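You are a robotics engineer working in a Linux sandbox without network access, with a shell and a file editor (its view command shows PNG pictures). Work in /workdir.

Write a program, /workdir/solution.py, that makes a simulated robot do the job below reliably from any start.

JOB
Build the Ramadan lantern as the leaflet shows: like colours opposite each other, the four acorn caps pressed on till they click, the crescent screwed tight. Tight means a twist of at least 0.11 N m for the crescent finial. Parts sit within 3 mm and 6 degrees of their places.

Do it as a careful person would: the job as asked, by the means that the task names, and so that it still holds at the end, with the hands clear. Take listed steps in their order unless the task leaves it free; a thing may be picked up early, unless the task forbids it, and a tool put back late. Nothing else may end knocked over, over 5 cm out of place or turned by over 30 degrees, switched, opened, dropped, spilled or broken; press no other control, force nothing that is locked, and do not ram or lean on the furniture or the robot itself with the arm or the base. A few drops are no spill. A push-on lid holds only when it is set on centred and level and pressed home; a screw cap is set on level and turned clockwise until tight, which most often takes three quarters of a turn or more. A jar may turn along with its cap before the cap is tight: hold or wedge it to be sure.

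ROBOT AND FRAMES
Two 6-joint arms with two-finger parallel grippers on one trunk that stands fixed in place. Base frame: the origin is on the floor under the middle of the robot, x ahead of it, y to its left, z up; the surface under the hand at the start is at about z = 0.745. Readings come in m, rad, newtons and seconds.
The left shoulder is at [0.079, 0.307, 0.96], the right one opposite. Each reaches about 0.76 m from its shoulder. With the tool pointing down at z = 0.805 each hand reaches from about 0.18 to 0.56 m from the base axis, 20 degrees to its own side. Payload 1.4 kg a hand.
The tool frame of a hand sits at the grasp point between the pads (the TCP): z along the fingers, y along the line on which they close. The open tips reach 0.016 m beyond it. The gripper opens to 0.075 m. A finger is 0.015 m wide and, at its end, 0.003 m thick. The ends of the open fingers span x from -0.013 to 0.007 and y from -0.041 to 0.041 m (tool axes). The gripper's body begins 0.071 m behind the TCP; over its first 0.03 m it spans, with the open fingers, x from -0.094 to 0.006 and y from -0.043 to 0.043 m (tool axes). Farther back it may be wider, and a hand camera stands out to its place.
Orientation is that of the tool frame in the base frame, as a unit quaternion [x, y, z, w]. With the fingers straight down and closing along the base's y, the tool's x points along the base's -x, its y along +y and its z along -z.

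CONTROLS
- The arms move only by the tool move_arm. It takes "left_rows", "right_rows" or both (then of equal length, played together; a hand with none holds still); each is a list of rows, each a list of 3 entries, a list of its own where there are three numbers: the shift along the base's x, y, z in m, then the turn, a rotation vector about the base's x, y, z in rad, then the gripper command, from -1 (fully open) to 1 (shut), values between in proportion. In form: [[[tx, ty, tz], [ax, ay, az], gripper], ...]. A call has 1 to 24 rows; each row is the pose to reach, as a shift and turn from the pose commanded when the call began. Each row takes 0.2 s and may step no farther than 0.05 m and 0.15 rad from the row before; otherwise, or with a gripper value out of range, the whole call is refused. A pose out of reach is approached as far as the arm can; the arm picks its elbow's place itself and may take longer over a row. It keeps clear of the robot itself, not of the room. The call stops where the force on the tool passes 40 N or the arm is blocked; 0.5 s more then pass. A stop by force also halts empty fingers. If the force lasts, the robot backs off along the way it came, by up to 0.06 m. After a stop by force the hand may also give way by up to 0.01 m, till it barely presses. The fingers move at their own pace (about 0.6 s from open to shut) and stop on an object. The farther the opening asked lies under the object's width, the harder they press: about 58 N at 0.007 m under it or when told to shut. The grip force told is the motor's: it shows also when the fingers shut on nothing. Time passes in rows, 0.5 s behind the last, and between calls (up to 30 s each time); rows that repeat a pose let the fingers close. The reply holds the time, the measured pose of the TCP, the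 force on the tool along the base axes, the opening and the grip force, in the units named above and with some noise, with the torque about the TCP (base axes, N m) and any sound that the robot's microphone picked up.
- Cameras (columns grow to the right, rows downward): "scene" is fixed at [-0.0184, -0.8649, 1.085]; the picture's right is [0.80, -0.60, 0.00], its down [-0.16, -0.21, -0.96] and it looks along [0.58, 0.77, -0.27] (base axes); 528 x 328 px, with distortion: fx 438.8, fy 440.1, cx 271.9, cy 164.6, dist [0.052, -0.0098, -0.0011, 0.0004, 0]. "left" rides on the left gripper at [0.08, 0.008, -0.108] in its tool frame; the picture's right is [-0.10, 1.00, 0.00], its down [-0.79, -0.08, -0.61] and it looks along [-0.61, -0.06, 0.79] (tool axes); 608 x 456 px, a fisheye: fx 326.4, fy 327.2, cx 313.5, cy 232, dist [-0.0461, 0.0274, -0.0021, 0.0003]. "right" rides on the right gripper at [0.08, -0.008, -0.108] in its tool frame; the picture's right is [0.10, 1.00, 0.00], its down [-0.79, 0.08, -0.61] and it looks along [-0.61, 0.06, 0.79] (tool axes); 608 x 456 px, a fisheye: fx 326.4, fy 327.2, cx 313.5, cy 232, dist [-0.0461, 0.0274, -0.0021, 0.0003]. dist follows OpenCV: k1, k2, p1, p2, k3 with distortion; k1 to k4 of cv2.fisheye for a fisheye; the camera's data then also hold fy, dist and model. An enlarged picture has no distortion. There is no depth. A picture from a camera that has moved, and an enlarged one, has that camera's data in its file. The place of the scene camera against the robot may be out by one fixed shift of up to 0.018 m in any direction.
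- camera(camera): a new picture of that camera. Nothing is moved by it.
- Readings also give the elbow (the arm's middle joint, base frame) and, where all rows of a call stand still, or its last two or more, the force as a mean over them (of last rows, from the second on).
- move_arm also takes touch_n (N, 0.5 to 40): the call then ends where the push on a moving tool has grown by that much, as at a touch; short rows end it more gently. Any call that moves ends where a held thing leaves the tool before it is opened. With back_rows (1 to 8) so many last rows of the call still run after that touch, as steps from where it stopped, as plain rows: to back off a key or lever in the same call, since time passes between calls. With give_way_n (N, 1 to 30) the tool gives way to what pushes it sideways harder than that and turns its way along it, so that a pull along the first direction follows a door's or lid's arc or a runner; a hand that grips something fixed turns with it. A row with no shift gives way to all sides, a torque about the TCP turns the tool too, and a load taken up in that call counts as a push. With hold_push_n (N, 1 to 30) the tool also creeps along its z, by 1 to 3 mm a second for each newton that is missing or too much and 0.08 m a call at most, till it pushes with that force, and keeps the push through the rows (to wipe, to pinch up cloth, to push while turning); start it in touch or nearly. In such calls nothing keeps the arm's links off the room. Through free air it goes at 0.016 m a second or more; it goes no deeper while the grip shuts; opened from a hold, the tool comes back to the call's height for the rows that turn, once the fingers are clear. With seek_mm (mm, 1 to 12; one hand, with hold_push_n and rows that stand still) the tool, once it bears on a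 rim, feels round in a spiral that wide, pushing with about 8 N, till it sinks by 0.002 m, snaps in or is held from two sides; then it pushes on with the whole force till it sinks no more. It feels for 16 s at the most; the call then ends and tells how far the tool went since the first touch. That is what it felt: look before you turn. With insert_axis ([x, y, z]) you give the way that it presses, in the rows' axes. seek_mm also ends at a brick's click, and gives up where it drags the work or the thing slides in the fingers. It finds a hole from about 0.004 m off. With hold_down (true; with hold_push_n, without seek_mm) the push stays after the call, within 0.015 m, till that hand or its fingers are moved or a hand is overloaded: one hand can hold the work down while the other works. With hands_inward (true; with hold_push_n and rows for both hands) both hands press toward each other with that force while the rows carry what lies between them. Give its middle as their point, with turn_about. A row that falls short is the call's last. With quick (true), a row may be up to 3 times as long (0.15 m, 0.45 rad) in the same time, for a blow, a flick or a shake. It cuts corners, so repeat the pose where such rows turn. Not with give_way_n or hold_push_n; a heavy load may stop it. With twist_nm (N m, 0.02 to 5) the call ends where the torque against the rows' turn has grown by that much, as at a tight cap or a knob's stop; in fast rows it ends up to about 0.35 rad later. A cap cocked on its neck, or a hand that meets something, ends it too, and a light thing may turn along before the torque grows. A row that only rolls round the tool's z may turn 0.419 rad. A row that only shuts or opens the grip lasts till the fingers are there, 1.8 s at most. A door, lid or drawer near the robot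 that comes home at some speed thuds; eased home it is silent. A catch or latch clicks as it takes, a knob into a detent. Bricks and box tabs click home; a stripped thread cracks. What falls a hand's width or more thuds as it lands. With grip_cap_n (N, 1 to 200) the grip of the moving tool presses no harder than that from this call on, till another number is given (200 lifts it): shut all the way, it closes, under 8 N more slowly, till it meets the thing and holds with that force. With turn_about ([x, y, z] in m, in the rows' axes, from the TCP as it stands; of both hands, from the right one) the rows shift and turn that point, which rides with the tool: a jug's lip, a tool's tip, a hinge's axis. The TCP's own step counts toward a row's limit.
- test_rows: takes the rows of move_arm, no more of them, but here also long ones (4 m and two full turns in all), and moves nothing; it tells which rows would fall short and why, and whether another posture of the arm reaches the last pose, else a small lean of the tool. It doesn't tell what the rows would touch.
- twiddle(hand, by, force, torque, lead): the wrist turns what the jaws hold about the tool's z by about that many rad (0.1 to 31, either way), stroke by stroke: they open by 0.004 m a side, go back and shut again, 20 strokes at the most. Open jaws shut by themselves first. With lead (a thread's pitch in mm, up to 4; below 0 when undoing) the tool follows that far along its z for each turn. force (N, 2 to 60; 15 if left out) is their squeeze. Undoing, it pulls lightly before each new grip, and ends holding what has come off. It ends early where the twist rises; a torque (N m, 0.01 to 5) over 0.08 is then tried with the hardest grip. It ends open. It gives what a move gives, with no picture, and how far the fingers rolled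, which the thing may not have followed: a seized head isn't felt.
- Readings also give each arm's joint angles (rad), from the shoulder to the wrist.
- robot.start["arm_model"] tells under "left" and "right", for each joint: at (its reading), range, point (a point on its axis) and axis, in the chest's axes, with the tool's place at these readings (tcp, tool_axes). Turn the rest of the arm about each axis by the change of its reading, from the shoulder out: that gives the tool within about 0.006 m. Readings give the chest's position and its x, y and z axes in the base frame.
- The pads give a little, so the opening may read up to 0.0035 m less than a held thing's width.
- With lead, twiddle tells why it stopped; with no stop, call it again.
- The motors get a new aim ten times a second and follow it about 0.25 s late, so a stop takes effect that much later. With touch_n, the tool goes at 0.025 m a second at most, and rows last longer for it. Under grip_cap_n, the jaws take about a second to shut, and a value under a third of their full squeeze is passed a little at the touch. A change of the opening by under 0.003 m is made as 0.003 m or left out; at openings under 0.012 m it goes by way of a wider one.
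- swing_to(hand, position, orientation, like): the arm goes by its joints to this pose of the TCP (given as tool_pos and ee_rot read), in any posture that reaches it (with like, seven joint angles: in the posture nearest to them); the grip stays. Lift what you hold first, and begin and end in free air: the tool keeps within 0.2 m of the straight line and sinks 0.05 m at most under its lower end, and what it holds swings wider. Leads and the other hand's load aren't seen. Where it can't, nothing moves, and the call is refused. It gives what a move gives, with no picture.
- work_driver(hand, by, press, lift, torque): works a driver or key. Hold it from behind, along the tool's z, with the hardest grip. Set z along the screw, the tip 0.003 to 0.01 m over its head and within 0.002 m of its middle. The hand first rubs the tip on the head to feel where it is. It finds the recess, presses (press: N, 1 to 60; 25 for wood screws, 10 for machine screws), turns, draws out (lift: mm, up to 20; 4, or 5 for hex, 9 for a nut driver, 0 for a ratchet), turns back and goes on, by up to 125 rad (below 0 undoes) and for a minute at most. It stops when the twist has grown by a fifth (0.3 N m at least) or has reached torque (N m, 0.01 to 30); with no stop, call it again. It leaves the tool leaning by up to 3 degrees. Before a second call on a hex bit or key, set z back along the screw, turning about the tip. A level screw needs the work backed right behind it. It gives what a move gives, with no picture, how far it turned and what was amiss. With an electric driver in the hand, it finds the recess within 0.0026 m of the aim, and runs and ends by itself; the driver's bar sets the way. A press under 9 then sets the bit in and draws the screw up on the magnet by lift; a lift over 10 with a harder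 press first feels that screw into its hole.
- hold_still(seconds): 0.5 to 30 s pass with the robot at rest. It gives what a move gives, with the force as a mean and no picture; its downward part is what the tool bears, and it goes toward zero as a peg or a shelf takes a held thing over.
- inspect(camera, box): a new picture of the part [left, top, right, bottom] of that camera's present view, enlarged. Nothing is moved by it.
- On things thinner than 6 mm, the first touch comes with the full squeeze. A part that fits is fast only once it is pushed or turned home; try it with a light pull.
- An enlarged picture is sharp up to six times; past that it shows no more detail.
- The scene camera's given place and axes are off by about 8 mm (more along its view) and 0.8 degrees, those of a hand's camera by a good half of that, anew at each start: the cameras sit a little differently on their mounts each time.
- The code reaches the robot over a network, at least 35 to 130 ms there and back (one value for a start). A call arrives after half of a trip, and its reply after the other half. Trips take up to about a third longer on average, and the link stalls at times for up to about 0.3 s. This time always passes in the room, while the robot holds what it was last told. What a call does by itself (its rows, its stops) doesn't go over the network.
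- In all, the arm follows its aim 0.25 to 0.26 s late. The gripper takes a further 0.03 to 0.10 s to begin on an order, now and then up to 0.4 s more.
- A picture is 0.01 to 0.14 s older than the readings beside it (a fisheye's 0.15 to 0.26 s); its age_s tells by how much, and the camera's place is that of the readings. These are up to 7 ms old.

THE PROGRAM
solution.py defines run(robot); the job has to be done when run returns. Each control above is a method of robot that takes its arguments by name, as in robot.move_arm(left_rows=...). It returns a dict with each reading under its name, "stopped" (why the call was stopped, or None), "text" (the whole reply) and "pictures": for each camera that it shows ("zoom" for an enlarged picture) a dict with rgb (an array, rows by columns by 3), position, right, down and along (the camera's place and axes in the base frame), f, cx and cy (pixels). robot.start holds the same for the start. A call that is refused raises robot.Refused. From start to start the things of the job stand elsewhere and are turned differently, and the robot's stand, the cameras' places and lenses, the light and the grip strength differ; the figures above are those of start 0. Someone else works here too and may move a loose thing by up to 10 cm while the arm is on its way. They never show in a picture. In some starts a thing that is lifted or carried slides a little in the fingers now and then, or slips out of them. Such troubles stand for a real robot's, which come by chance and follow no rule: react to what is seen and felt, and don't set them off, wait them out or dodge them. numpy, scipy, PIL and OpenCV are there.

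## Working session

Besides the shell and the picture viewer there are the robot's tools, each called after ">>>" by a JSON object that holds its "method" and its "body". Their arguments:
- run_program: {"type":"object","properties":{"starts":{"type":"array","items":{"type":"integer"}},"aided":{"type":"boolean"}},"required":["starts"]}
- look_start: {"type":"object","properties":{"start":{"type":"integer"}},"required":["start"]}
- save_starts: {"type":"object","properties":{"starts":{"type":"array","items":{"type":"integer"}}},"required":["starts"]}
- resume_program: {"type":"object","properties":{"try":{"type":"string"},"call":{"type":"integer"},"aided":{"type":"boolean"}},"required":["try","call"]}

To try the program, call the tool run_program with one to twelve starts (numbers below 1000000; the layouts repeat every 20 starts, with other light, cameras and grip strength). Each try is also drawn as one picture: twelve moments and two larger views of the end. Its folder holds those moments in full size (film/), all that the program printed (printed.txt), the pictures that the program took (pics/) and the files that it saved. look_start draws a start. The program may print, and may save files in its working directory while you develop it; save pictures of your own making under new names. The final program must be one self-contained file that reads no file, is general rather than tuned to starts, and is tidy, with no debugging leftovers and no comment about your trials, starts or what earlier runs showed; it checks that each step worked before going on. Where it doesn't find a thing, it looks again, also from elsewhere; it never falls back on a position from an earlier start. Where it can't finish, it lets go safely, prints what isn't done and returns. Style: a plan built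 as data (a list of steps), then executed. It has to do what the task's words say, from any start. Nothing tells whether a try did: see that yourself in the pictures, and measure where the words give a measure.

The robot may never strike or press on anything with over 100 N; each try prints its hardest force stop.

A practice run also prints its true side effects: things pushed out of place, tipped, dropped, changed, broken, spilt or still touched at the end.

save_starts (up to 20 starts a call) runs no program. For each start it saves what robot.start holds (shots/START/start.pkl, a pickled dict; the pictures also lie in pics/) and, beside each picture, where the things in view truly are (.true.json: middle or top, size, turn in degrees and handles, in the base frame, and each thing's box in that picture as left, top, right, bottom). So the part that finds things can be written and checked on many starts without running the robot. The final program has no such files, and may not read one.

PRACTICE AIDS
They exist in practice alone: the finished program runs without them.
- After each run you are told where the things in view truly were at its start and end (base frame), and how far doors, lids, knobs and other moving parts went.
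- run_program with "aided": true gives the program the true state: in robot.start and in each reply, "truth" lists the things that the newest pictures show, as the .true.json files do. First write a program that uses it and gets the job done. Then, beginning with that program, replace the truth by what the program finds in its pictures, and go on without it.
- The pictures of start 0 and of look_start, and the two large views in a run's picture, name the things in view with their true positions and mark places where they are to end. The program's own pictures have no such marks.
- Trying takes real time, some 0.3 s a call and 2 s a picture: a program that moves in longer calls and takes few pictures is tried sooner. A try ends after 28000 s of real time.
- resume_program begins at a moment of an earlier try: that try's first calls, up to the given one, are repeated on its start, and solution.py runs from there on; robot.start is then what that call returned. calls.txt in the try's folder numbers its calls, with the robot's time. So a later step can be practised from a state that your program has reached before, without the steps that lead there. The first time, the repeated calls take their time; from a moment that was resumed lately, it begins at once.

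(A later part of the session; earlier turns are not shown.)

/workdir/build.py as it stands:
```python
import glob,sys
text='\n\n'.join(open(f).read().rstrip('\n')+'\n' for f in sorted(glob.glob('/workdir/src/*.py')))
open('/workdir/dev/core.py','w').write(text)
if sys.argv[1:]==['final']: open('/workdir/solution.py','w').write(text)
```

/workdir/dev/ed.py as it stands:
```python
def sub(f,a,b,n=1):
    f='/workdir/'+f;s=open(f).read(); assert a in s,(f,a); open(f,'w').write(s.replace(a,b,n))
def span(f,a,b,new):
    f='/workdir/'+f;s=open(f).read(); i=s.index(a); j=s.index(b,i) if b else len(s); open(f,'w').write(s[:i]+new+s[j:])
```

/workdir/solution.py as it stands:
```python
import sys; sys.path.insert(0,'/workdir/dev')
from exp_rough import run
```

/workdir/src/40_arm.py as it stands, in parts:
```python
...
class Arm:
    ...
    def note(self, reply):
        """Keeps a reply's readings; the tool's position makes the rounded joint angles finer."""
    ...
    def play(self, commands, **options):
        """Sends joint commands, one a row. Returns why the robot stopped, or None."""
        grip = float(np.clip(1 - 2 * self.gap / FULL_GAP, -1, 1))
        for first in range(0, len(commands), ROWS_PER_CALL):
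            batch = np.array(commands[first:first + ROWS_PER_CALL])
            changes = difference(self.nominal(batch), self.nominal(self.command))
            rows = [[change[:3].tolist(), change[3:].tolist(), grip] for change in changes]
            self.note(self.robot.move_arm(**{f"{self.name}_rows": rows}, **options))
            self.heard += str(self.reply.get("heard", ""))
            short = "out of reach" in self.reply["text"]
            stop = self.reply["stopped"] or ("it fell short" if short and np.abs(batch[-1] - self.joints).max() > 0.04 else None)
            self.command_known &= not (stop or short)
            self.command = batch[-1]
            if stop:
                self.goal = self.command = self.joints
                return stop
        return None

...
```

```bash
cd /workdir && cat src/00_head.py src/30_vision.py
```

```text
"""Builds the Ramadan lantern with both arms, guided by the hand cameras.

The job is the list PLAN at the end of this file. Poses are 4 x 4 matrices in metres; the sizes of
the parts and of the gripper are written in millimetres. A part's frame has its origin in the middle
of its underside and z upward, as the part sits in the finished lantern.
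"""
import itertools
from contextlib import contextmanager, suppress
from dataclasses import dataclass, field, replace
from functools import cached_property

import cv2
import numpy as np
from scipy import ndimage
from scipy.optimize import least_squares
from scipy.spatial import ConvexHull, cKDTree
from scipy.spatial.transform import Rotation

MM = 1e-3
DEG = np.pi / 180
TABLE_Z = 0.745
X, Y, Z = range(3)


class Trouble(Exception):
    """A step did not come out as it should."""


class Lost(Trouble):
    """A thing is not where it was thought to be."""


class NoWay(Trouble):
    """A hand cannot get to a place."""


# ---------------------------------------------------------------------------- geometry

def unit(vectors):
    vectors = np.asarray(vectors, float)
    return vectors / (np.linalg.norm(vectors, axis=-1, keepdims=True) + 1e-12)


def shift(x=0.0, y=0.0, z=0.0):
    """Pose(s) that only translate."""
    offset = np.stack(np.broadcast_arrays(x, y, z), -1)
    pose = np.tile(np.eye(4), offset.shape[:-1] + (1, 1))
    pose[..., :3, 3] = offset
    return pose


def turn(axis, angle):
    """Pose(s) that only rotate, about a coordinate axis."""
    angle = np.asarray(angle, float)
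    i, j = (axis + 1) % 3, (axis + 2) % 3
    pose = np.tile(np.eye(4), angle.shape + (1, 1))
    pose[..., i, i] = pose[..., j, j] = np.cos(angle)
    pose[..., j, i] = np.sin(angle)
    pose[..., i, j] = -np.sin(angle)
    return pose


def inverse(pose):
    return np.linalg.inv(pose)


def apply(pose, points):
    return points @ pose[:3, :3].T + pose[:3, 3]


def nudged(pose, change):
    """The pose shifted by change[:3] and turned about its own origin by change[3:], in outer axes."""
    result = pose.copy()
    result[:3, 3] += change[:3]
    result[:3, :3] = Rotation.from_rotvec(change[3:]).as_matrix() @ pose[:3, :3]
    return result


def difference(pose, origin):
    """The change(s) that nudge origin into pose."""
    spin = pose[..., :3, :3] @ np.swapaxes(origin[..., :3, :3], -1, -2)
    return np.concatenate([pose[..., :3, 3] - origin[..., :3, 3], Rotation.from_matrix(spin).as_rotvec()], -1)


def between(start, end, count):
    """Evenly spaced poses on the straight way from start (left out) to end."""
    change = difference(end, start)
    return np.array([nudged(start, change * i / count) for i in range(1, count + 1)])


def tool_frame(heading, tilt=0.0, lean=0.0):
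    """Tool orientation(s): fingers down, tilted toward the heading; the camera is on the side opposite to it."""
    return turn(Z, heading) @ turn(X, lean) @ turn(Y, np.pi - np.asarray(tilt))


def yaw_of(pose):
    return np.arctan2(pose[1, 0], pose[0, 0])


def wrapped(angle, period=2 * np.pi):
    return (angle + period / 2) % period - period / 2
# ---------------------------------------------------------------------------- pictures

WOOD, GREY, BRASS, RED, GREEN, PALE, UNSEEN = range(7)
USUAL_WOOD = np.array([4.42, 0.38, 0.47])


def camera_pose(shot):
    pose = shift(*shot["position"])
    pose[:3, :3] = Rotation.from_matrix(np.array([shot["right"], shot["down"], shot["along"]]).T).as_matrix()
    return pose


class Picture:
    """One picture of a hand camera, with the state of its arm."""

    def __init__(self, shot, model, joints, strain, gap, wood=USUAL_WOOD):
        self.shot, self.joints, self.strain, self.wood = shot, joints, strain, wood
        self.rgb = np.asarray(shot["rgb"])
        self.gripper = gripper_shape(gap, camera=False)
        self.place(model)

    def place(self, model):
        self.tool = model.tool(self.joints, self.strain)
        self.camera = self.tool @ model.mount

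    @cached_property
    def features(self):
        """Log brightness, redness and yellowness, which the strength of the light leaves alone."""
        logs = np.log(cv2.GaussianBlur(self.rgb.astype(np.float32), (0, 0), 0.8) + 12)
        return np.dstack([logs.mean(2), 1.5 * (logs[..., 0] - logs[..., 1]), 1.5 * (logs[..., 1] - logs[..., 2])])

    def measure_wood(self):
        woodlike = (np.abs(self.features - USUAL_WOOD) < (0.8, 0.22, 0.27)).all(2)
        if woodlike.sum() > 10000:
            self.wood = np.median(self.features[woodlike], axis=0)
        return self.wood

    @cached_property
    def materials(self):
        """Labels each pixel by its colour, which is judged against that of the table's wood."""
        light, red, yellow = np.moveaxis(self.features - self.wood, 2, 0)
        hue, warmth = red - yellow, red + yellow
        tests = {RED: hue > 0.24, GREEN: (hue < -0.25) & (red < -0.45), BRASS: (hue < -0.25) & (yellow > -0.1),
                 UNSEEN: (light < -0.75) | (warmth > 0.35), PALE: (red < -0.17) & (light + 0.8 * warmth > -0.22),
                 GREY: warmth < -0.45}
        return np.select(list(tests.values()), list(tests), WOOD).astype(np.uint8)

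    def project(self, points):
        """Pixels of world points; far outside the picture for points that are not in front of the lens."""
        local = apply(inverse(self.camera), points)
        across, depth = local[..., :2], local[..., 2]
        if self.shot.get("model") == "fisheye":
            radius = np.linalg.norm(across, axis=-1) + 1e-12
            angle = np.arctan2(radius, depth).clip(max=1.5)
            scale = angle * np.polyval([*self.shot["dist"][3::-1], 1], angle ** 2) / radius
        else:
            scale = 1 / np.maximum(depth, 1e-4)
        focal = self.shot["f"], self.shot.get("fy", self.shot["f"])
        return across * scale[..., None] * focal + (self.shot["cx"], self.shot["cy"])

    def contains(self, pixels, margin=3):
        return ((pixels > margin) & (pixels < np.array(self.rgb.shape[1::-1]) - 1 - margin)).all(-1)

    def edges(self, shape, pose, others=()):
        """The shape's visible edge points: in the world, in pixels, their outward normals there, and outline flags."""
        eye = self.camera[:3, 3]
        rows = shape.edges(apply(inverse(pose), eye))
        points = apply(pose, rows[:, :3])
        pixels = self.project(points)
        seen = self.contains(pixels)
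        for other, place in [(self.gripper, self.tool), *others]:
            local = inverse(place)
            seen[seen] = ~other.hides(apply(local, points[seen]), apply(local, eye))
        rows, points, pixels = rows[seen], points[seen], pixels[seen]
        along, outward = [self.project(points + 1e-4 * rows[:, i:i + 3] @ pose[:3, :3].T) - pixels for i in (3, 6)]
        normals = unit(along[:, ::-1] * [1, -1])
        normals *= np.where((normals * outward).sum(1) < 0, -1, 1)[:, None]
        return points, pixels, normals, rows[:, 9] > 0

    def slopes(self, points, normals, pivot):
        """How far each edge point moves along its normal (pixels) as the thing is nudged about the pivot."""
        pixels = self.project(points)
        by_shift = np.stack([((self.project(points + 1e-5 * axis) - pixels) * normals).sum(1) for axis in np.eye(3)], 1) / 1e-5
        return np.c_[by_shift, np.cross(points - pivot, by_shift)]

    def contrasts(self, pixels, normals, reach):
        """The steps of the features along each normal, from -reach to reach pixels."""
        line = pixels[:, None] + np.arange(-reach - 1, reach + 2)[:, None] * normals[:, None]
        total = 0
        for aside in range(-2, 3):
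            grid = (line + aside * normals[:, None, ::-1] * [1, -1]).astype(np.float32)
            total = total + cv2.remap(self.features, grid, None, cv2.INTER_LINEAR, borderMode=cv2.BORDER_REPLICATE)
        return (total[:, 2:] - total[:, :-2]) / 10

    def plausible(self, pixels, normals, reach, outline, colour):
        """How well the colours on either side suit an edge of the thing, from -reach to reach pixels."""
        line = (pixels[:, None] + np.arange(-reach - 4, reach + 5)[:, None] * normals[:, None]).astype(np.float32)
        share = ndimage.uniform_filter1d(cv2.remap((self.materials == colour).astype(np.float32), line, None, cv2.INTER_LINEAR), 5)
        inside, outside = share[:, :-8], share[:, 8:]
        return np.where(outline[:, None], (0.35 + 0.65 * inside) * (1 - 0.35 * outside), 0.35 + 0.325 * (inside + outside))

    def tinted(self, shape, pose, others, colour):
        """The share of the shape's visible edges that have the colour beside them."""
        columns, rows = self.edges(shape, pose, others)[1].astype(int).T
        return ndimage.maximum_filter(self.materials == colour, 7)[rows, columns].sum() / max(1, len(rows))


@dataclass
class Fit:
    """A shape's pose as fitted to a picture; quality is about the share of its edges that were found."""
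    pose: np.ndarray
    quality: float = 0.0
    covariance: np.ndarray = field(default_factory=lambda: np.eye(6))
    count: int = 0
    surprise: float = 0.0

    def merit(self):
        return self.quality - 0.002 * self.surprise ** 2


def spread(across, up, tip, yaw):
    """The square root of a pose's covariance, from millimetres and degrees."""
    return np.diag([across * MM, across * MM, up * MM, tip * DEG, tip * DEG, yaw * DEG])


def spread_about(frame, pose, millimetres, degrees):
    """The same for a pose that may be off by shifts along, and turns about, the axes of another frame."""
    axes, lever = frame[:3, :3], pose[:3, 3] - frame[:3, 3]
    root = np.block([[axes, np.cross(axes.T, lever).T], [np.zeros((3, 3)), axes]])
    return root * np.r_[np.array(millimetres) * MM, np.array(degrees) * DEG]


def edge_peaks(contrasts):
    """Places and weights of the candidate edges along each search line."""
    strength = np.linalg.norm(contrasts, axis=2)
    before, middle, after = strength[:, :-2], strength[:, 1:-1], strength[:, 2:]
    peak = np.where((middle > before) & (middle >= after), middle, 0)
    reach = peak.shape[1] // 2
    places = np.arange(-reach, reach + 1) + (peak > 0) * 0.5 * (before - after) / np.minimum(before - 2 * middle + after, -1e-9)
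    return places, peak ** 2 / (peak ** 2 + 0.03 ** 2) * peak / (peak.max(1, keepdims=True) + 1e-9)


def edge_shares(slopes):
    """How much each edge point counts: the more, the fewer others tell the same about the pose."""
    slopes = slopes * np.repeat([MM, DEG], 3)
    leverage = (slopes @ np.linalg.inv(slopes.T @ slopes + np.eye(6)) * slopes).sum(1)
    shares = (leverage / leverage.sum() + 1 / len(slopes)).clip(max=0.08)
    return shares / shares.sum()


def search_edges(weights, shares, slopes, offset, scale, random):
    """The change of pose, in units of its spread, that lays most of the edges on edges of the picture."""
    reach = weights.shape[1] // 2
    guesses = np.vstack([np.zeros(6), random.normal(size=(3000, 6)) * scale])
    blur = max(1.5, scale * np.sqrt((slopes ** 2).sum(1).mean()) / 4)
    keep = np.searchsorted(np.cumsum(shares), (np.arange(300) + 0.5) / 300)
    weights, slopes = weights[keep], slopes[keep]
    while True:
        table = ndimage.gaussian_filter1d(ndimage.maximum_filter1d(weights, int(blur) | 1, axis=1), blur / 2, axis=1)
        table -= table.mean(1, keepdims=True)
        table[:, [0, -1]] = 0
        columns = (np.rint(guesses @ slopes.T) + reach).clip(0, 2 * reach).astype(int)
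        scores = table[np.arange(len(table)), columns].mean(1) - 0.002 * ((guesses + offset) ** 2).sum(1)
        best = guesses[np.argsort(-scores)[:60]]
        if blur <= 1.5:
            return best[0]
        blur = max(1.5, 0.7 * blur)
        root = np.linalg.cholesky(np.linalg.inv(1.5 * slopes.T @ slopes / len(slopes) / blur ** 2 + np.eye(6) / (0.4 * scale) ** 2))
        guesses = np.vstack([best, np.repeat(best, 25, 0) + random.normal(size=(1500, 6)) @ root.T])


def fit_once(picture, shape, pose, guess, root, others, colour, scales, random):
    """Searches from one starting pose, over so many spreads in each round."""
    for scale in scales:
        points, pixels, normals, outline = picture.edges(shape, pose, others)
        if len(points) < 12:
            return Fit(guess, covariance=root @ root.T)
        raw = picture.slopes(points, normals, pose[:3, 3])
        slopes, shares = raw @ root, edge_shares(raw)
        offset = np.linalg.solve(root, difference(pose, guess))
        reach = int(np.clip(3 * scale * np.sqrt((slopes ** 2).sum(1).mean()), 6, 90))
        places, weights = edge_peaks(picture.contrasts(pixels, normals, reach + 1))
        change = np.zeros(6)
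        if scale:
            suited = 1 if colour is None else picture.plausible(pixels, normals, reach, outline, colour)
            change = search_edges(weights * suited, shares, slopes, offset, scale, random)
        for width in (3, 2.5, 2, 2, 1.5, 1.5) if scale else (2, 1.5, 1.5, 1.2, 1.2):
            misses = places - (slopes @ change)[:, None]
            votes = weights * np.exp(-0.5 * (misses / width) ** 2)
            support = votes.sum(1)
            trust = support / (support + 0.15) * shares * min(0.25 * len(points), 12 * len(points) ** 0.25)
            miss = (votes * misses).sum(1) / (support + 1e-9)
            normal = (slopes.T * trust) @ slopes + np.eye(6)
            change = change + np.linalg.solve(normal, slopes.T @ (trust * miss) - change - offset)
        pose = nudged(pose, root @ change)
    return Fit(pose, support @ shares, root @ np.linalg.inv(normal) @ root.T, len(points), np.linalg.norm(change + offset))


def fit_shape(picture, shape, guess, root, others=(), colour=None, tries=3):
    """Fits the shape's edges to the picture; root is the square root of the guess's covariance."""
    random = np.random.default_rng(0)
    starts = [guess] + [nudged(guess, root @ random.normal(size=6) * 0.7) for _ in range(tries - 1)]
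    best = max((fit_once(picture, shape, start, guess, root, others, colour, (1, 0.25, 0, 0), random) for start in starts),
               key=Fit.merit)
    again = [fit_once(picture, shape, best.pose, guess, root, others, None, (scale, 0, 0), random) for scale in (0.5, 0.2)]
    best = max([best] + again, key=Fit.merit)
    if colour not in (None, PALE):   # white takes on the tint of what is near
        best.quality *= min(1, picture.tinted(shape, best.pose, others, colour) / 0.2)
    return best
```

```bash
cd /workdir && cat src/50_calib.py src/55_survey.py; grep -n "def \|^class \|#" src/20_shapes.py | cut -c1-170
```

```text
# ---------------------------------------------------------------------------- calibration

VIEW_NOISE = spread(0.25, 0.25, 0.08, 0.08) ** 2


class Calibration:
    """Works out an arm's errors from many sightings of the lantern's base, which stands still and level."""

    def __init__(self, arm, base):
        self.arm, self.base = arm, base
        self.values = np.zeros(36)
        self.covariance = np.eye(36)
        self.sightings = []

    def model(self, values):
        return self.arm.model.with_errors(ArmModel.USUAL + ArmModel.SPREAD * values.reshape(6, 6))

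    def misses(self, joints, strains, seen):
        """How far from its place the model puts the base in each view, and how that changes with the errors."""
        rows = []
        for values in self.values + np.vstack([np.zeros(36), 1e-3 * np.eye(36)]):
            model = self.model(values)
            rows.append(difference(model.tool(joints, strains) @ model.mount @ seen, self.base))
        return rows[0], np.stack([(row - rows[0]) / 1e-3 for row in rows[1:]], -1)

    def doubts(self, joints):
        """Covariances of the base's pose as it will appear from these postures."""
        seen = inverse(self.arm.model.tool(joints) @ self.arm.model.mount) @ self.base
        slopes = self.misses(joints, 0.0, seen)[1]
        return slopes @ self.covariance @ np.swapaxes(slopes, 1, 2) + VIEW_NOISE

    def add(self, picture, fit):
        """Takes in one more sighting and returns how many of all agree with the new model."""
        weight = np.linalg.cholesky(np.linalg.inv(4 * fit.covariance + VIEW_NOISE)).T
        self.sightings.append((picture.joints, picture.strain, inverse(picture.camera) @ fit.pose, weight))
        joints, strains, seen, weights = map(np.array, zip(*self.sightings))
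        for attempt in range(4):
            misses, slopes = self.misses(joints, strains, seen)
            misses, slopes = (weights @ misses[..., None])[..., 0], weights @ slopes
            squares = (misses ** 2).sum(1)
            trust = np.sqrt(1 / (1 + (attempt > 0) * squares / 30))
            misses, slopes = (misses * trust[:, None]).ravel(), (slopes * trust[:, None, None]).reshape(-1, 36)
            self.covariance = np.linalg.inv(slopes.T @ slopes + np.eye(36))
            self.values = self.values - self.covariance @ (slopes.T @ misses + self.values)
        self.arm.model = self.model(self.values)
        return int((squares < 30).sum())
# ---------------------------------------------------------------------------- finding things

AREA_LOW, AREA_SIZE = np.array([0.12, -0.78]), np.array([0.72, 1.56])
TRAY_FLOOR, TRAY_RIM = 5 * MM, 10 * MM


@dataclass
class Table:
    """The table's near and side edges, its trays as (pose, half sizes), and the pose of each leaflet on it."""
    near: float = 0.2
    right: float = -0.45
    left: float = 0.45
    trays: list = field(default_factory=list)
    leaflets: list = field(default_factory=list)

    @cached_property
    def rims(self):
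        return [(tray_shape(*half / MM), pose) for pose, half in self.trays]

    def holds(self, points, margin=0.0):
        x, y = points[..., 0], points[..., 1]
        return (x > self.near + margin) & (y > self.right + margin) & (y < self.left - margin)

    def floor(self, points, margin=0.0):
        """The height of what lies under the points."""
        on_tray = np.zeros(points.shape[:-1], bool)
        for pose, half in self.trays:
            on_tray |= (np.abs((points[..., :2] - pose[:2, 3]) @ pose[:2, :2]) < half + margin).all(-1)
        return TABLE_Z + TRAY_FLOOR * on_tray


class Survey:
    """Finds things by their colour and bulk in wide pictures taken from several places."""

    def __init__(self, pictures, table=None):
        self.pictures, self.table = pictures, Table()
        self.labels = [picture.materials.copy() for picture in pictures]
        for picture, labels in zip(pictures, self.labels):
            self.blank(picture, labels, picture.gripper, picture.tool, 9)
        self.table = table or self.map_table()
        if self.table:
            self.blank_room()

    @staticmethod
    def blank(picture, labels, shape, pose, margin):
        for _, corners in shape.blocks:
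            corners = apply(pose, corners[::1 + len(corners) // 50])
            pixels = picture.project(((corners[:, None] + corners) / 2).reshape(-1, 3))
            hull = cv2.convexHull(pixels.round().astype(np.int32))
            cv2.fillConvexPoly(labels, hull, UNSEEN)
            cv2.polylines(labels, [hull], True, UNSEEN, 2 * margin + 1)

    def blank_room(self):
        corners = np.c_[rectangle(self.table.near, 1.2, self.table.right, self.table.left), np.full(4, TABLE_Z)]
        border = np.vstack([np.linspace(a, b, 40) for a, b in zip(corners, np.roll(corners, -1, 0))])
        for picture, labels in zip(self.pictures, self.labels):
            top = cv2.fillPoly(np.zeros_like(labels), [picture.project(border).round().astype(np.int32)], 1)
            labels[top == 0] = UNSEEN
        for pose in self.table.leaflets:
            self.explain(LEAFLET_PROP, pose)

    def explain(self, shape, pose):
        """Leaves a thing that is known out of what follows."""
        for picture, labels in zip(self.pictures, self.labels):
            self.blank(picture, labels, shape, pose, 2)

    def votes(self, height, cell, colours, contrary):
        """For each cell of a grid at that height over the floor: how many views show the colours, and how many the contrary."""
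        coarse = np.round(AREA_SIZE / cell / 4).astype(int)
        places = AREA_LOW + (np.moveaxis(np.indices(coarse), 0, -1) + 0.5) * 4 * cell
        points = np.dstack([places, self.table.floor(places) + height])
        size = tuple(4 * coarse[::-1])
        code = np.zeros((UNSEEN + 1, 2), np.float32)
        code[colours, 0] = code[contrary, 1] = 1
        total = 0
        for picture, labels in zip(self.pictures, self.labels):
            pixels = cv2.resize(picture.project(points).astype(np.float32), size)
            nearness = (0.7 - np.linalg.norm(points - picture.camera[:3, 3], axis=2)) / 0.25
            weight = cv2.resize(nearness.clip(0, 1).astype(np.float32), size)
            total = total + cv2.remap(code[labels], pixels, None, cv2.INTER_LINEAR) * weight[..., None]
        return total[..., 0], total[..., 1]

    def map_table(self):
        """The table with its trays; None if too little of it is in view."""
        cell = 3 * MM
        wood, grey = self.votes(2 * MM, cell, [WOOD], [GREY])
        regions, count = ndimage.label(ndimage.binary_opening(wood > grey + 0.05, iterations=2))
        sizes = np.bincount(regions.ravel(), minlength=2)[1:] * cell ** 2
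        if sizes.max() < 0.08:
            return None
        top = cv2.fillConvexPoly(np.zeros(wood.shape, np.uint8),
                                 cv2.convexHull(np.argwhere(regions == sizes.argmax() + 1)[:, ::-1].astype(np.int32)), 1)
        near = int(np.percentile(top[:, top.any(0)].argmax(0), 50))
        band = top[near + 15:near + 120]
        right, left = np.median(band.argmax(1)), band.shape[1] - np.median(band[:, ::-1].argmax(1))
        table = Table(AREA_LOW[0] + near * cell, AREA_LOW[1] + right * cell, AREA_LOW[1] + left * cell)
        wood, grey = self.votes(TRAY_RIM, cell, [WOOD], [GREY])
        regions, count = ndimage.label(ndimage.binary_opening((grey > 2 * wood) & ndimage.binary_erosion(top, iterations=6), iterations=3))
        for index in range(1, count + 1):
            region = ndimage.binary_fill_holes(regions == index)
            if region.sum() * cell ** 2 > 0.03:
                pose, half = fit_rectangle(AREA_LOW + (np.argwhere(region & ~ndimage.binary_erosion(region)) + 0.5) * cell)
                if region.sum() * cell ** 2 > 2.4 * half.prod():
                    table.trays.append((pose, half + cell / 2))
        return table

    def find(self, kind, count, least=0.22):
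        """The likeliest places of a kind of thing, best first, as (score, pose)."""
        found = []
        for rest in kind.rests if count > 0 else ():
            heights, inside, outside = stencil(kind.shape, rest)
            reach = np.linalg.norm(inside[:, :2], axis=1).max()
            cell = 2 * MM if reach < 0.05 else 3 * MM if reach < 0.1 else 6 * MM
            votes = [self.votes(height, cell, [kind.colour], [WOOD, GREY]) for height in heights]
            pad = int(np.linalg.norm(outside[:, :2], axis=1).max() / cell + reach / cell) + 2
            filled = np.pad([(yes - no) / (yes + no + 0.7) for yes, no in votes], ((0, 0), (pad, pad), (pad, pad)))
            hollow = np.linalg.norm(inside[:, :2], axis=1).min()
            near = ndimage.maximum_filter(filled[np.bincount(inside[:, 2].astype(int)).argmax()], 2 * int(hollow / cell) + 1)
            cells = np.argwhere(near[pad:-pad, pad:-pad] > 0.1)
            cells = cells[self.table.holds(AREA_LOW + cells * cell)] + pad
            if not len(cells):
                continue
            period = kind.period if rest[2, 2] > 0.99 else 2 * np.pi
            yaws = np.arange(0, period, min(1.5 * cell / reach, 0.2)) if period else [0.0]
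            flat, centres = filled.ravel(), np.ravel_multi_index((0, *cells.T), filled.shape)
            points = np.vstack([inside, outside])
            signs = np.r_[np.full(len(inside), 1 / len(inside)), np.full(len(outside), -0.4 / len(outside))]
            scores = np.zeros((len(yaws), len(cells)))
            for row, yaw in enumerate(yaws):
                steps = np.rint(points[:, :2] @ turn(Z, yaw)[:2, :2].T / cell).astype(int)
                offsets = (points[:, 2].astype(int) * filled.shape[1] + steps[:, 0]) * filled.shape[2] + steps[:, 1]
                scores[row] = flat[centres[:, None] + offsets] @ signs
            best = scores.max(0)
            for index in np.argsort(-best)[:400]:
                place = AREA_LOW + (cells[index] - pad + 0.5) * cell
                pose = shift(*place, self.table.floor(place)) @ turn(Z, yaws[scores[:, index].argmax()]) @ rest
                found.append((best[index] - 0.15 * kind.rests_oddly(rest), pose))
        chosen = []
        for score, pose in sorted(found, key=lambda entry: -entry[0]):
            if score > least and len(chosen) < count and all(
                    np.linalg.norm(kind.middle(pose) - kind.middle(other)) > kind.spacing for _, other in chosen):
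                chosen.append((score, pose))
        return chosen


def fit_rectangle(outline):
    """The pose on the table and the half sizes of the rectangle on which most of these points lie."""
    def misses(values):
        return (np.abs((outline - values[:2]) @ turn(Z, values[4])[:2, :2]) - values[2:4]).max(1)

    centre, size, angle = cv2.minAreaRect(outline.astype(np.float32))
    values = least_squares(misses, np.r_[centre, np.array(size) / 2, angle * DEG], loss="cauchy", f_scale=2 * MM).x
    return shift(*values[:2], TABLE_Z) @ turn(Z, values[4]), values[2:4]


def stencil(shape, rest):
    """Some levels through a resting shape, with points (x, y, level's number) on its surface and points beside it."""
    random = np.random.default_rng(0)
    skin = apply(rest, random.permutation(shape.skin))
    heights = np.unique((np.percentile(skin[:, 2], [7, 25, 45, 65, 88]) / (3 * MM)).round().clip(0.5)) * 3 * MM
    gaps = np.abs(skin[:, 2:] - heights)
    inside = np.c_[skin[:, :2], gaps.argmin(1)][gaps.min(1) < 3 * MM][:120]
    margin = 3 * MM + 0.01 * np.ptp(skin, axis=0).max()
    beside = random.uniform(skin[:, :2].min(0) - 4 * margin, skin[:, :2].max(0) + 4 * margin, (8000, 2))
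    levels = random.integers(len(heights), size=len(beside))
    local = apply(inverse(rest), np.c_[beside, heights[levels]])
    distance = shape.distance(local)
    over = shape.hides(local, apply(inverse(rest), np.array([0, 0, -10.0])))
    return heights, inside, np.c_[beside, levels][(distance > margin) & (distance < 3 * margin) & ~over][:80]
1:# ---------------------------------------------------------------------------- shapes
3:class Shape:
6:    def __init__(self, spacing=2.0):
8:        self.creases = np.zeros((0, 12))   # point, direction, the normals of the two faces
9:        self.rounds = np.zeros((0, 6))     # centre of a circle about z, radius, the surface normal (outward, up)
10:        self.blocks = []                   # the face planes and the corners of each block
12:    def dots(self, start, end):
18:    def crease(self, start, end, normal, other):
25:    def outline(self, polygon, z, up=1):
31:    def circle(self, radius, z, up=1, centre=(0, 0), rim=False):
41:    def block(self, points):
47:    def slab(self, polygon, low, high):
50:    def prism(self, polygon, low, high, convex=True):
62:    def turned(self, profile, centre=(0, 0)):
72:    def domed(self, radius, low, high, power):
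80:    def add(self, other, pose=np.eye(4)):
90:    def corners(self):
93:    def distance(self, points):
97:    def hides(self, points, eye):
107:    def edges(self, eye):
128:    def skin(self):
144:def square(half, centre=(0, 0)):
148:def rectangle(x0, x1, y0, y1):
152:def ring(radius, count):
157:def quarter_turns(points):
167:def base_shape():
175:def holder_shape():
180:def candle_shape():
185:def pillar_shape(half=7.8, groove=2.0, core=5.1):
195:def pane_shape(half=34.2, height=88.4, cut=1.8):
203:def top_shape(half=53.8, thick=3.0, collar=27.9, mouth=25.4):
216:def cap_shape():
222:def dome_shape():
230:def crescent_shape(middle=32.0, outer=15.0, bite=36.5, inner=11.5, thick=2.5):
245:def tray_shape(half_x, half_y):
254:def leaflet_shape(half=210.0, height=297.0, lean=28.0):
268:def finger_shape(side):
276:def palm_shape():
287:def fingers_shape(gap):
294:def gripper_shape(gap, camera=True):
```

```bash
cd /workdir && export OMP_NUM_THREADS=1 OPENBLAS_NUM_THREADS=1 && cat > /tmp/e2.py <<'EOF'
from ed import *
A='src/40_arm.py'
sub(A,'''            self.note(self.robot.move_arm(**{f"{self.name}_rows": rows}, **options))
''','''            try:
                self.note(self.robot.move_arm(**{f"{self.name}_rows": rows}, **options))
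            except self.robot.Refused as refusal:
                self.goal = self.joints
                return f"the move was refused ({refusal})"
''')
EOF
PYTHONPATH=dev python3 /tmp/e2.py && python3 build.py final && python3 -c "
import ast,sys
src=open('solution.py').read();t=ast.parse(src);print(len(src.splitlines()),max(map(len,src.splitlines())))
import re
names=[n.name for n in ast.walk(t) if isinstance(n,(ast.FunctionDef,ast.ClassDef))]+[x.id for n in t.body if isinstance(n,ast.Assign) for tg in n.targets for x in ast.walk(tg) if isinstance(x,ast.Name)]
print('unused:',[n for n in set(names) if len(re.findall(r'\b'+n+r'\b',src))<2])
" && python3 -m pyflakes solution.py 2>&1 | head; grep -n "open(\|import \|pickle\|truth" solution.py | head -20; cp solution.py dev/final_033.py
```

```text
2419 139
unused: ['run']
python3.13: No module named pyflakes
7:import itertools
8:from contextlib import contextmanager, suppress
9:from dataclasses import dataclass, field, replace
10:from functools import cached_property
12:import cv2
13:import numpy as np
14:from scipy import ndimage
15:from scipy.optimize import least_squares
16:from scipy.spatial import ConvexHull, cKDTree
17:from scipy.spatial.transform import Rotation
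```

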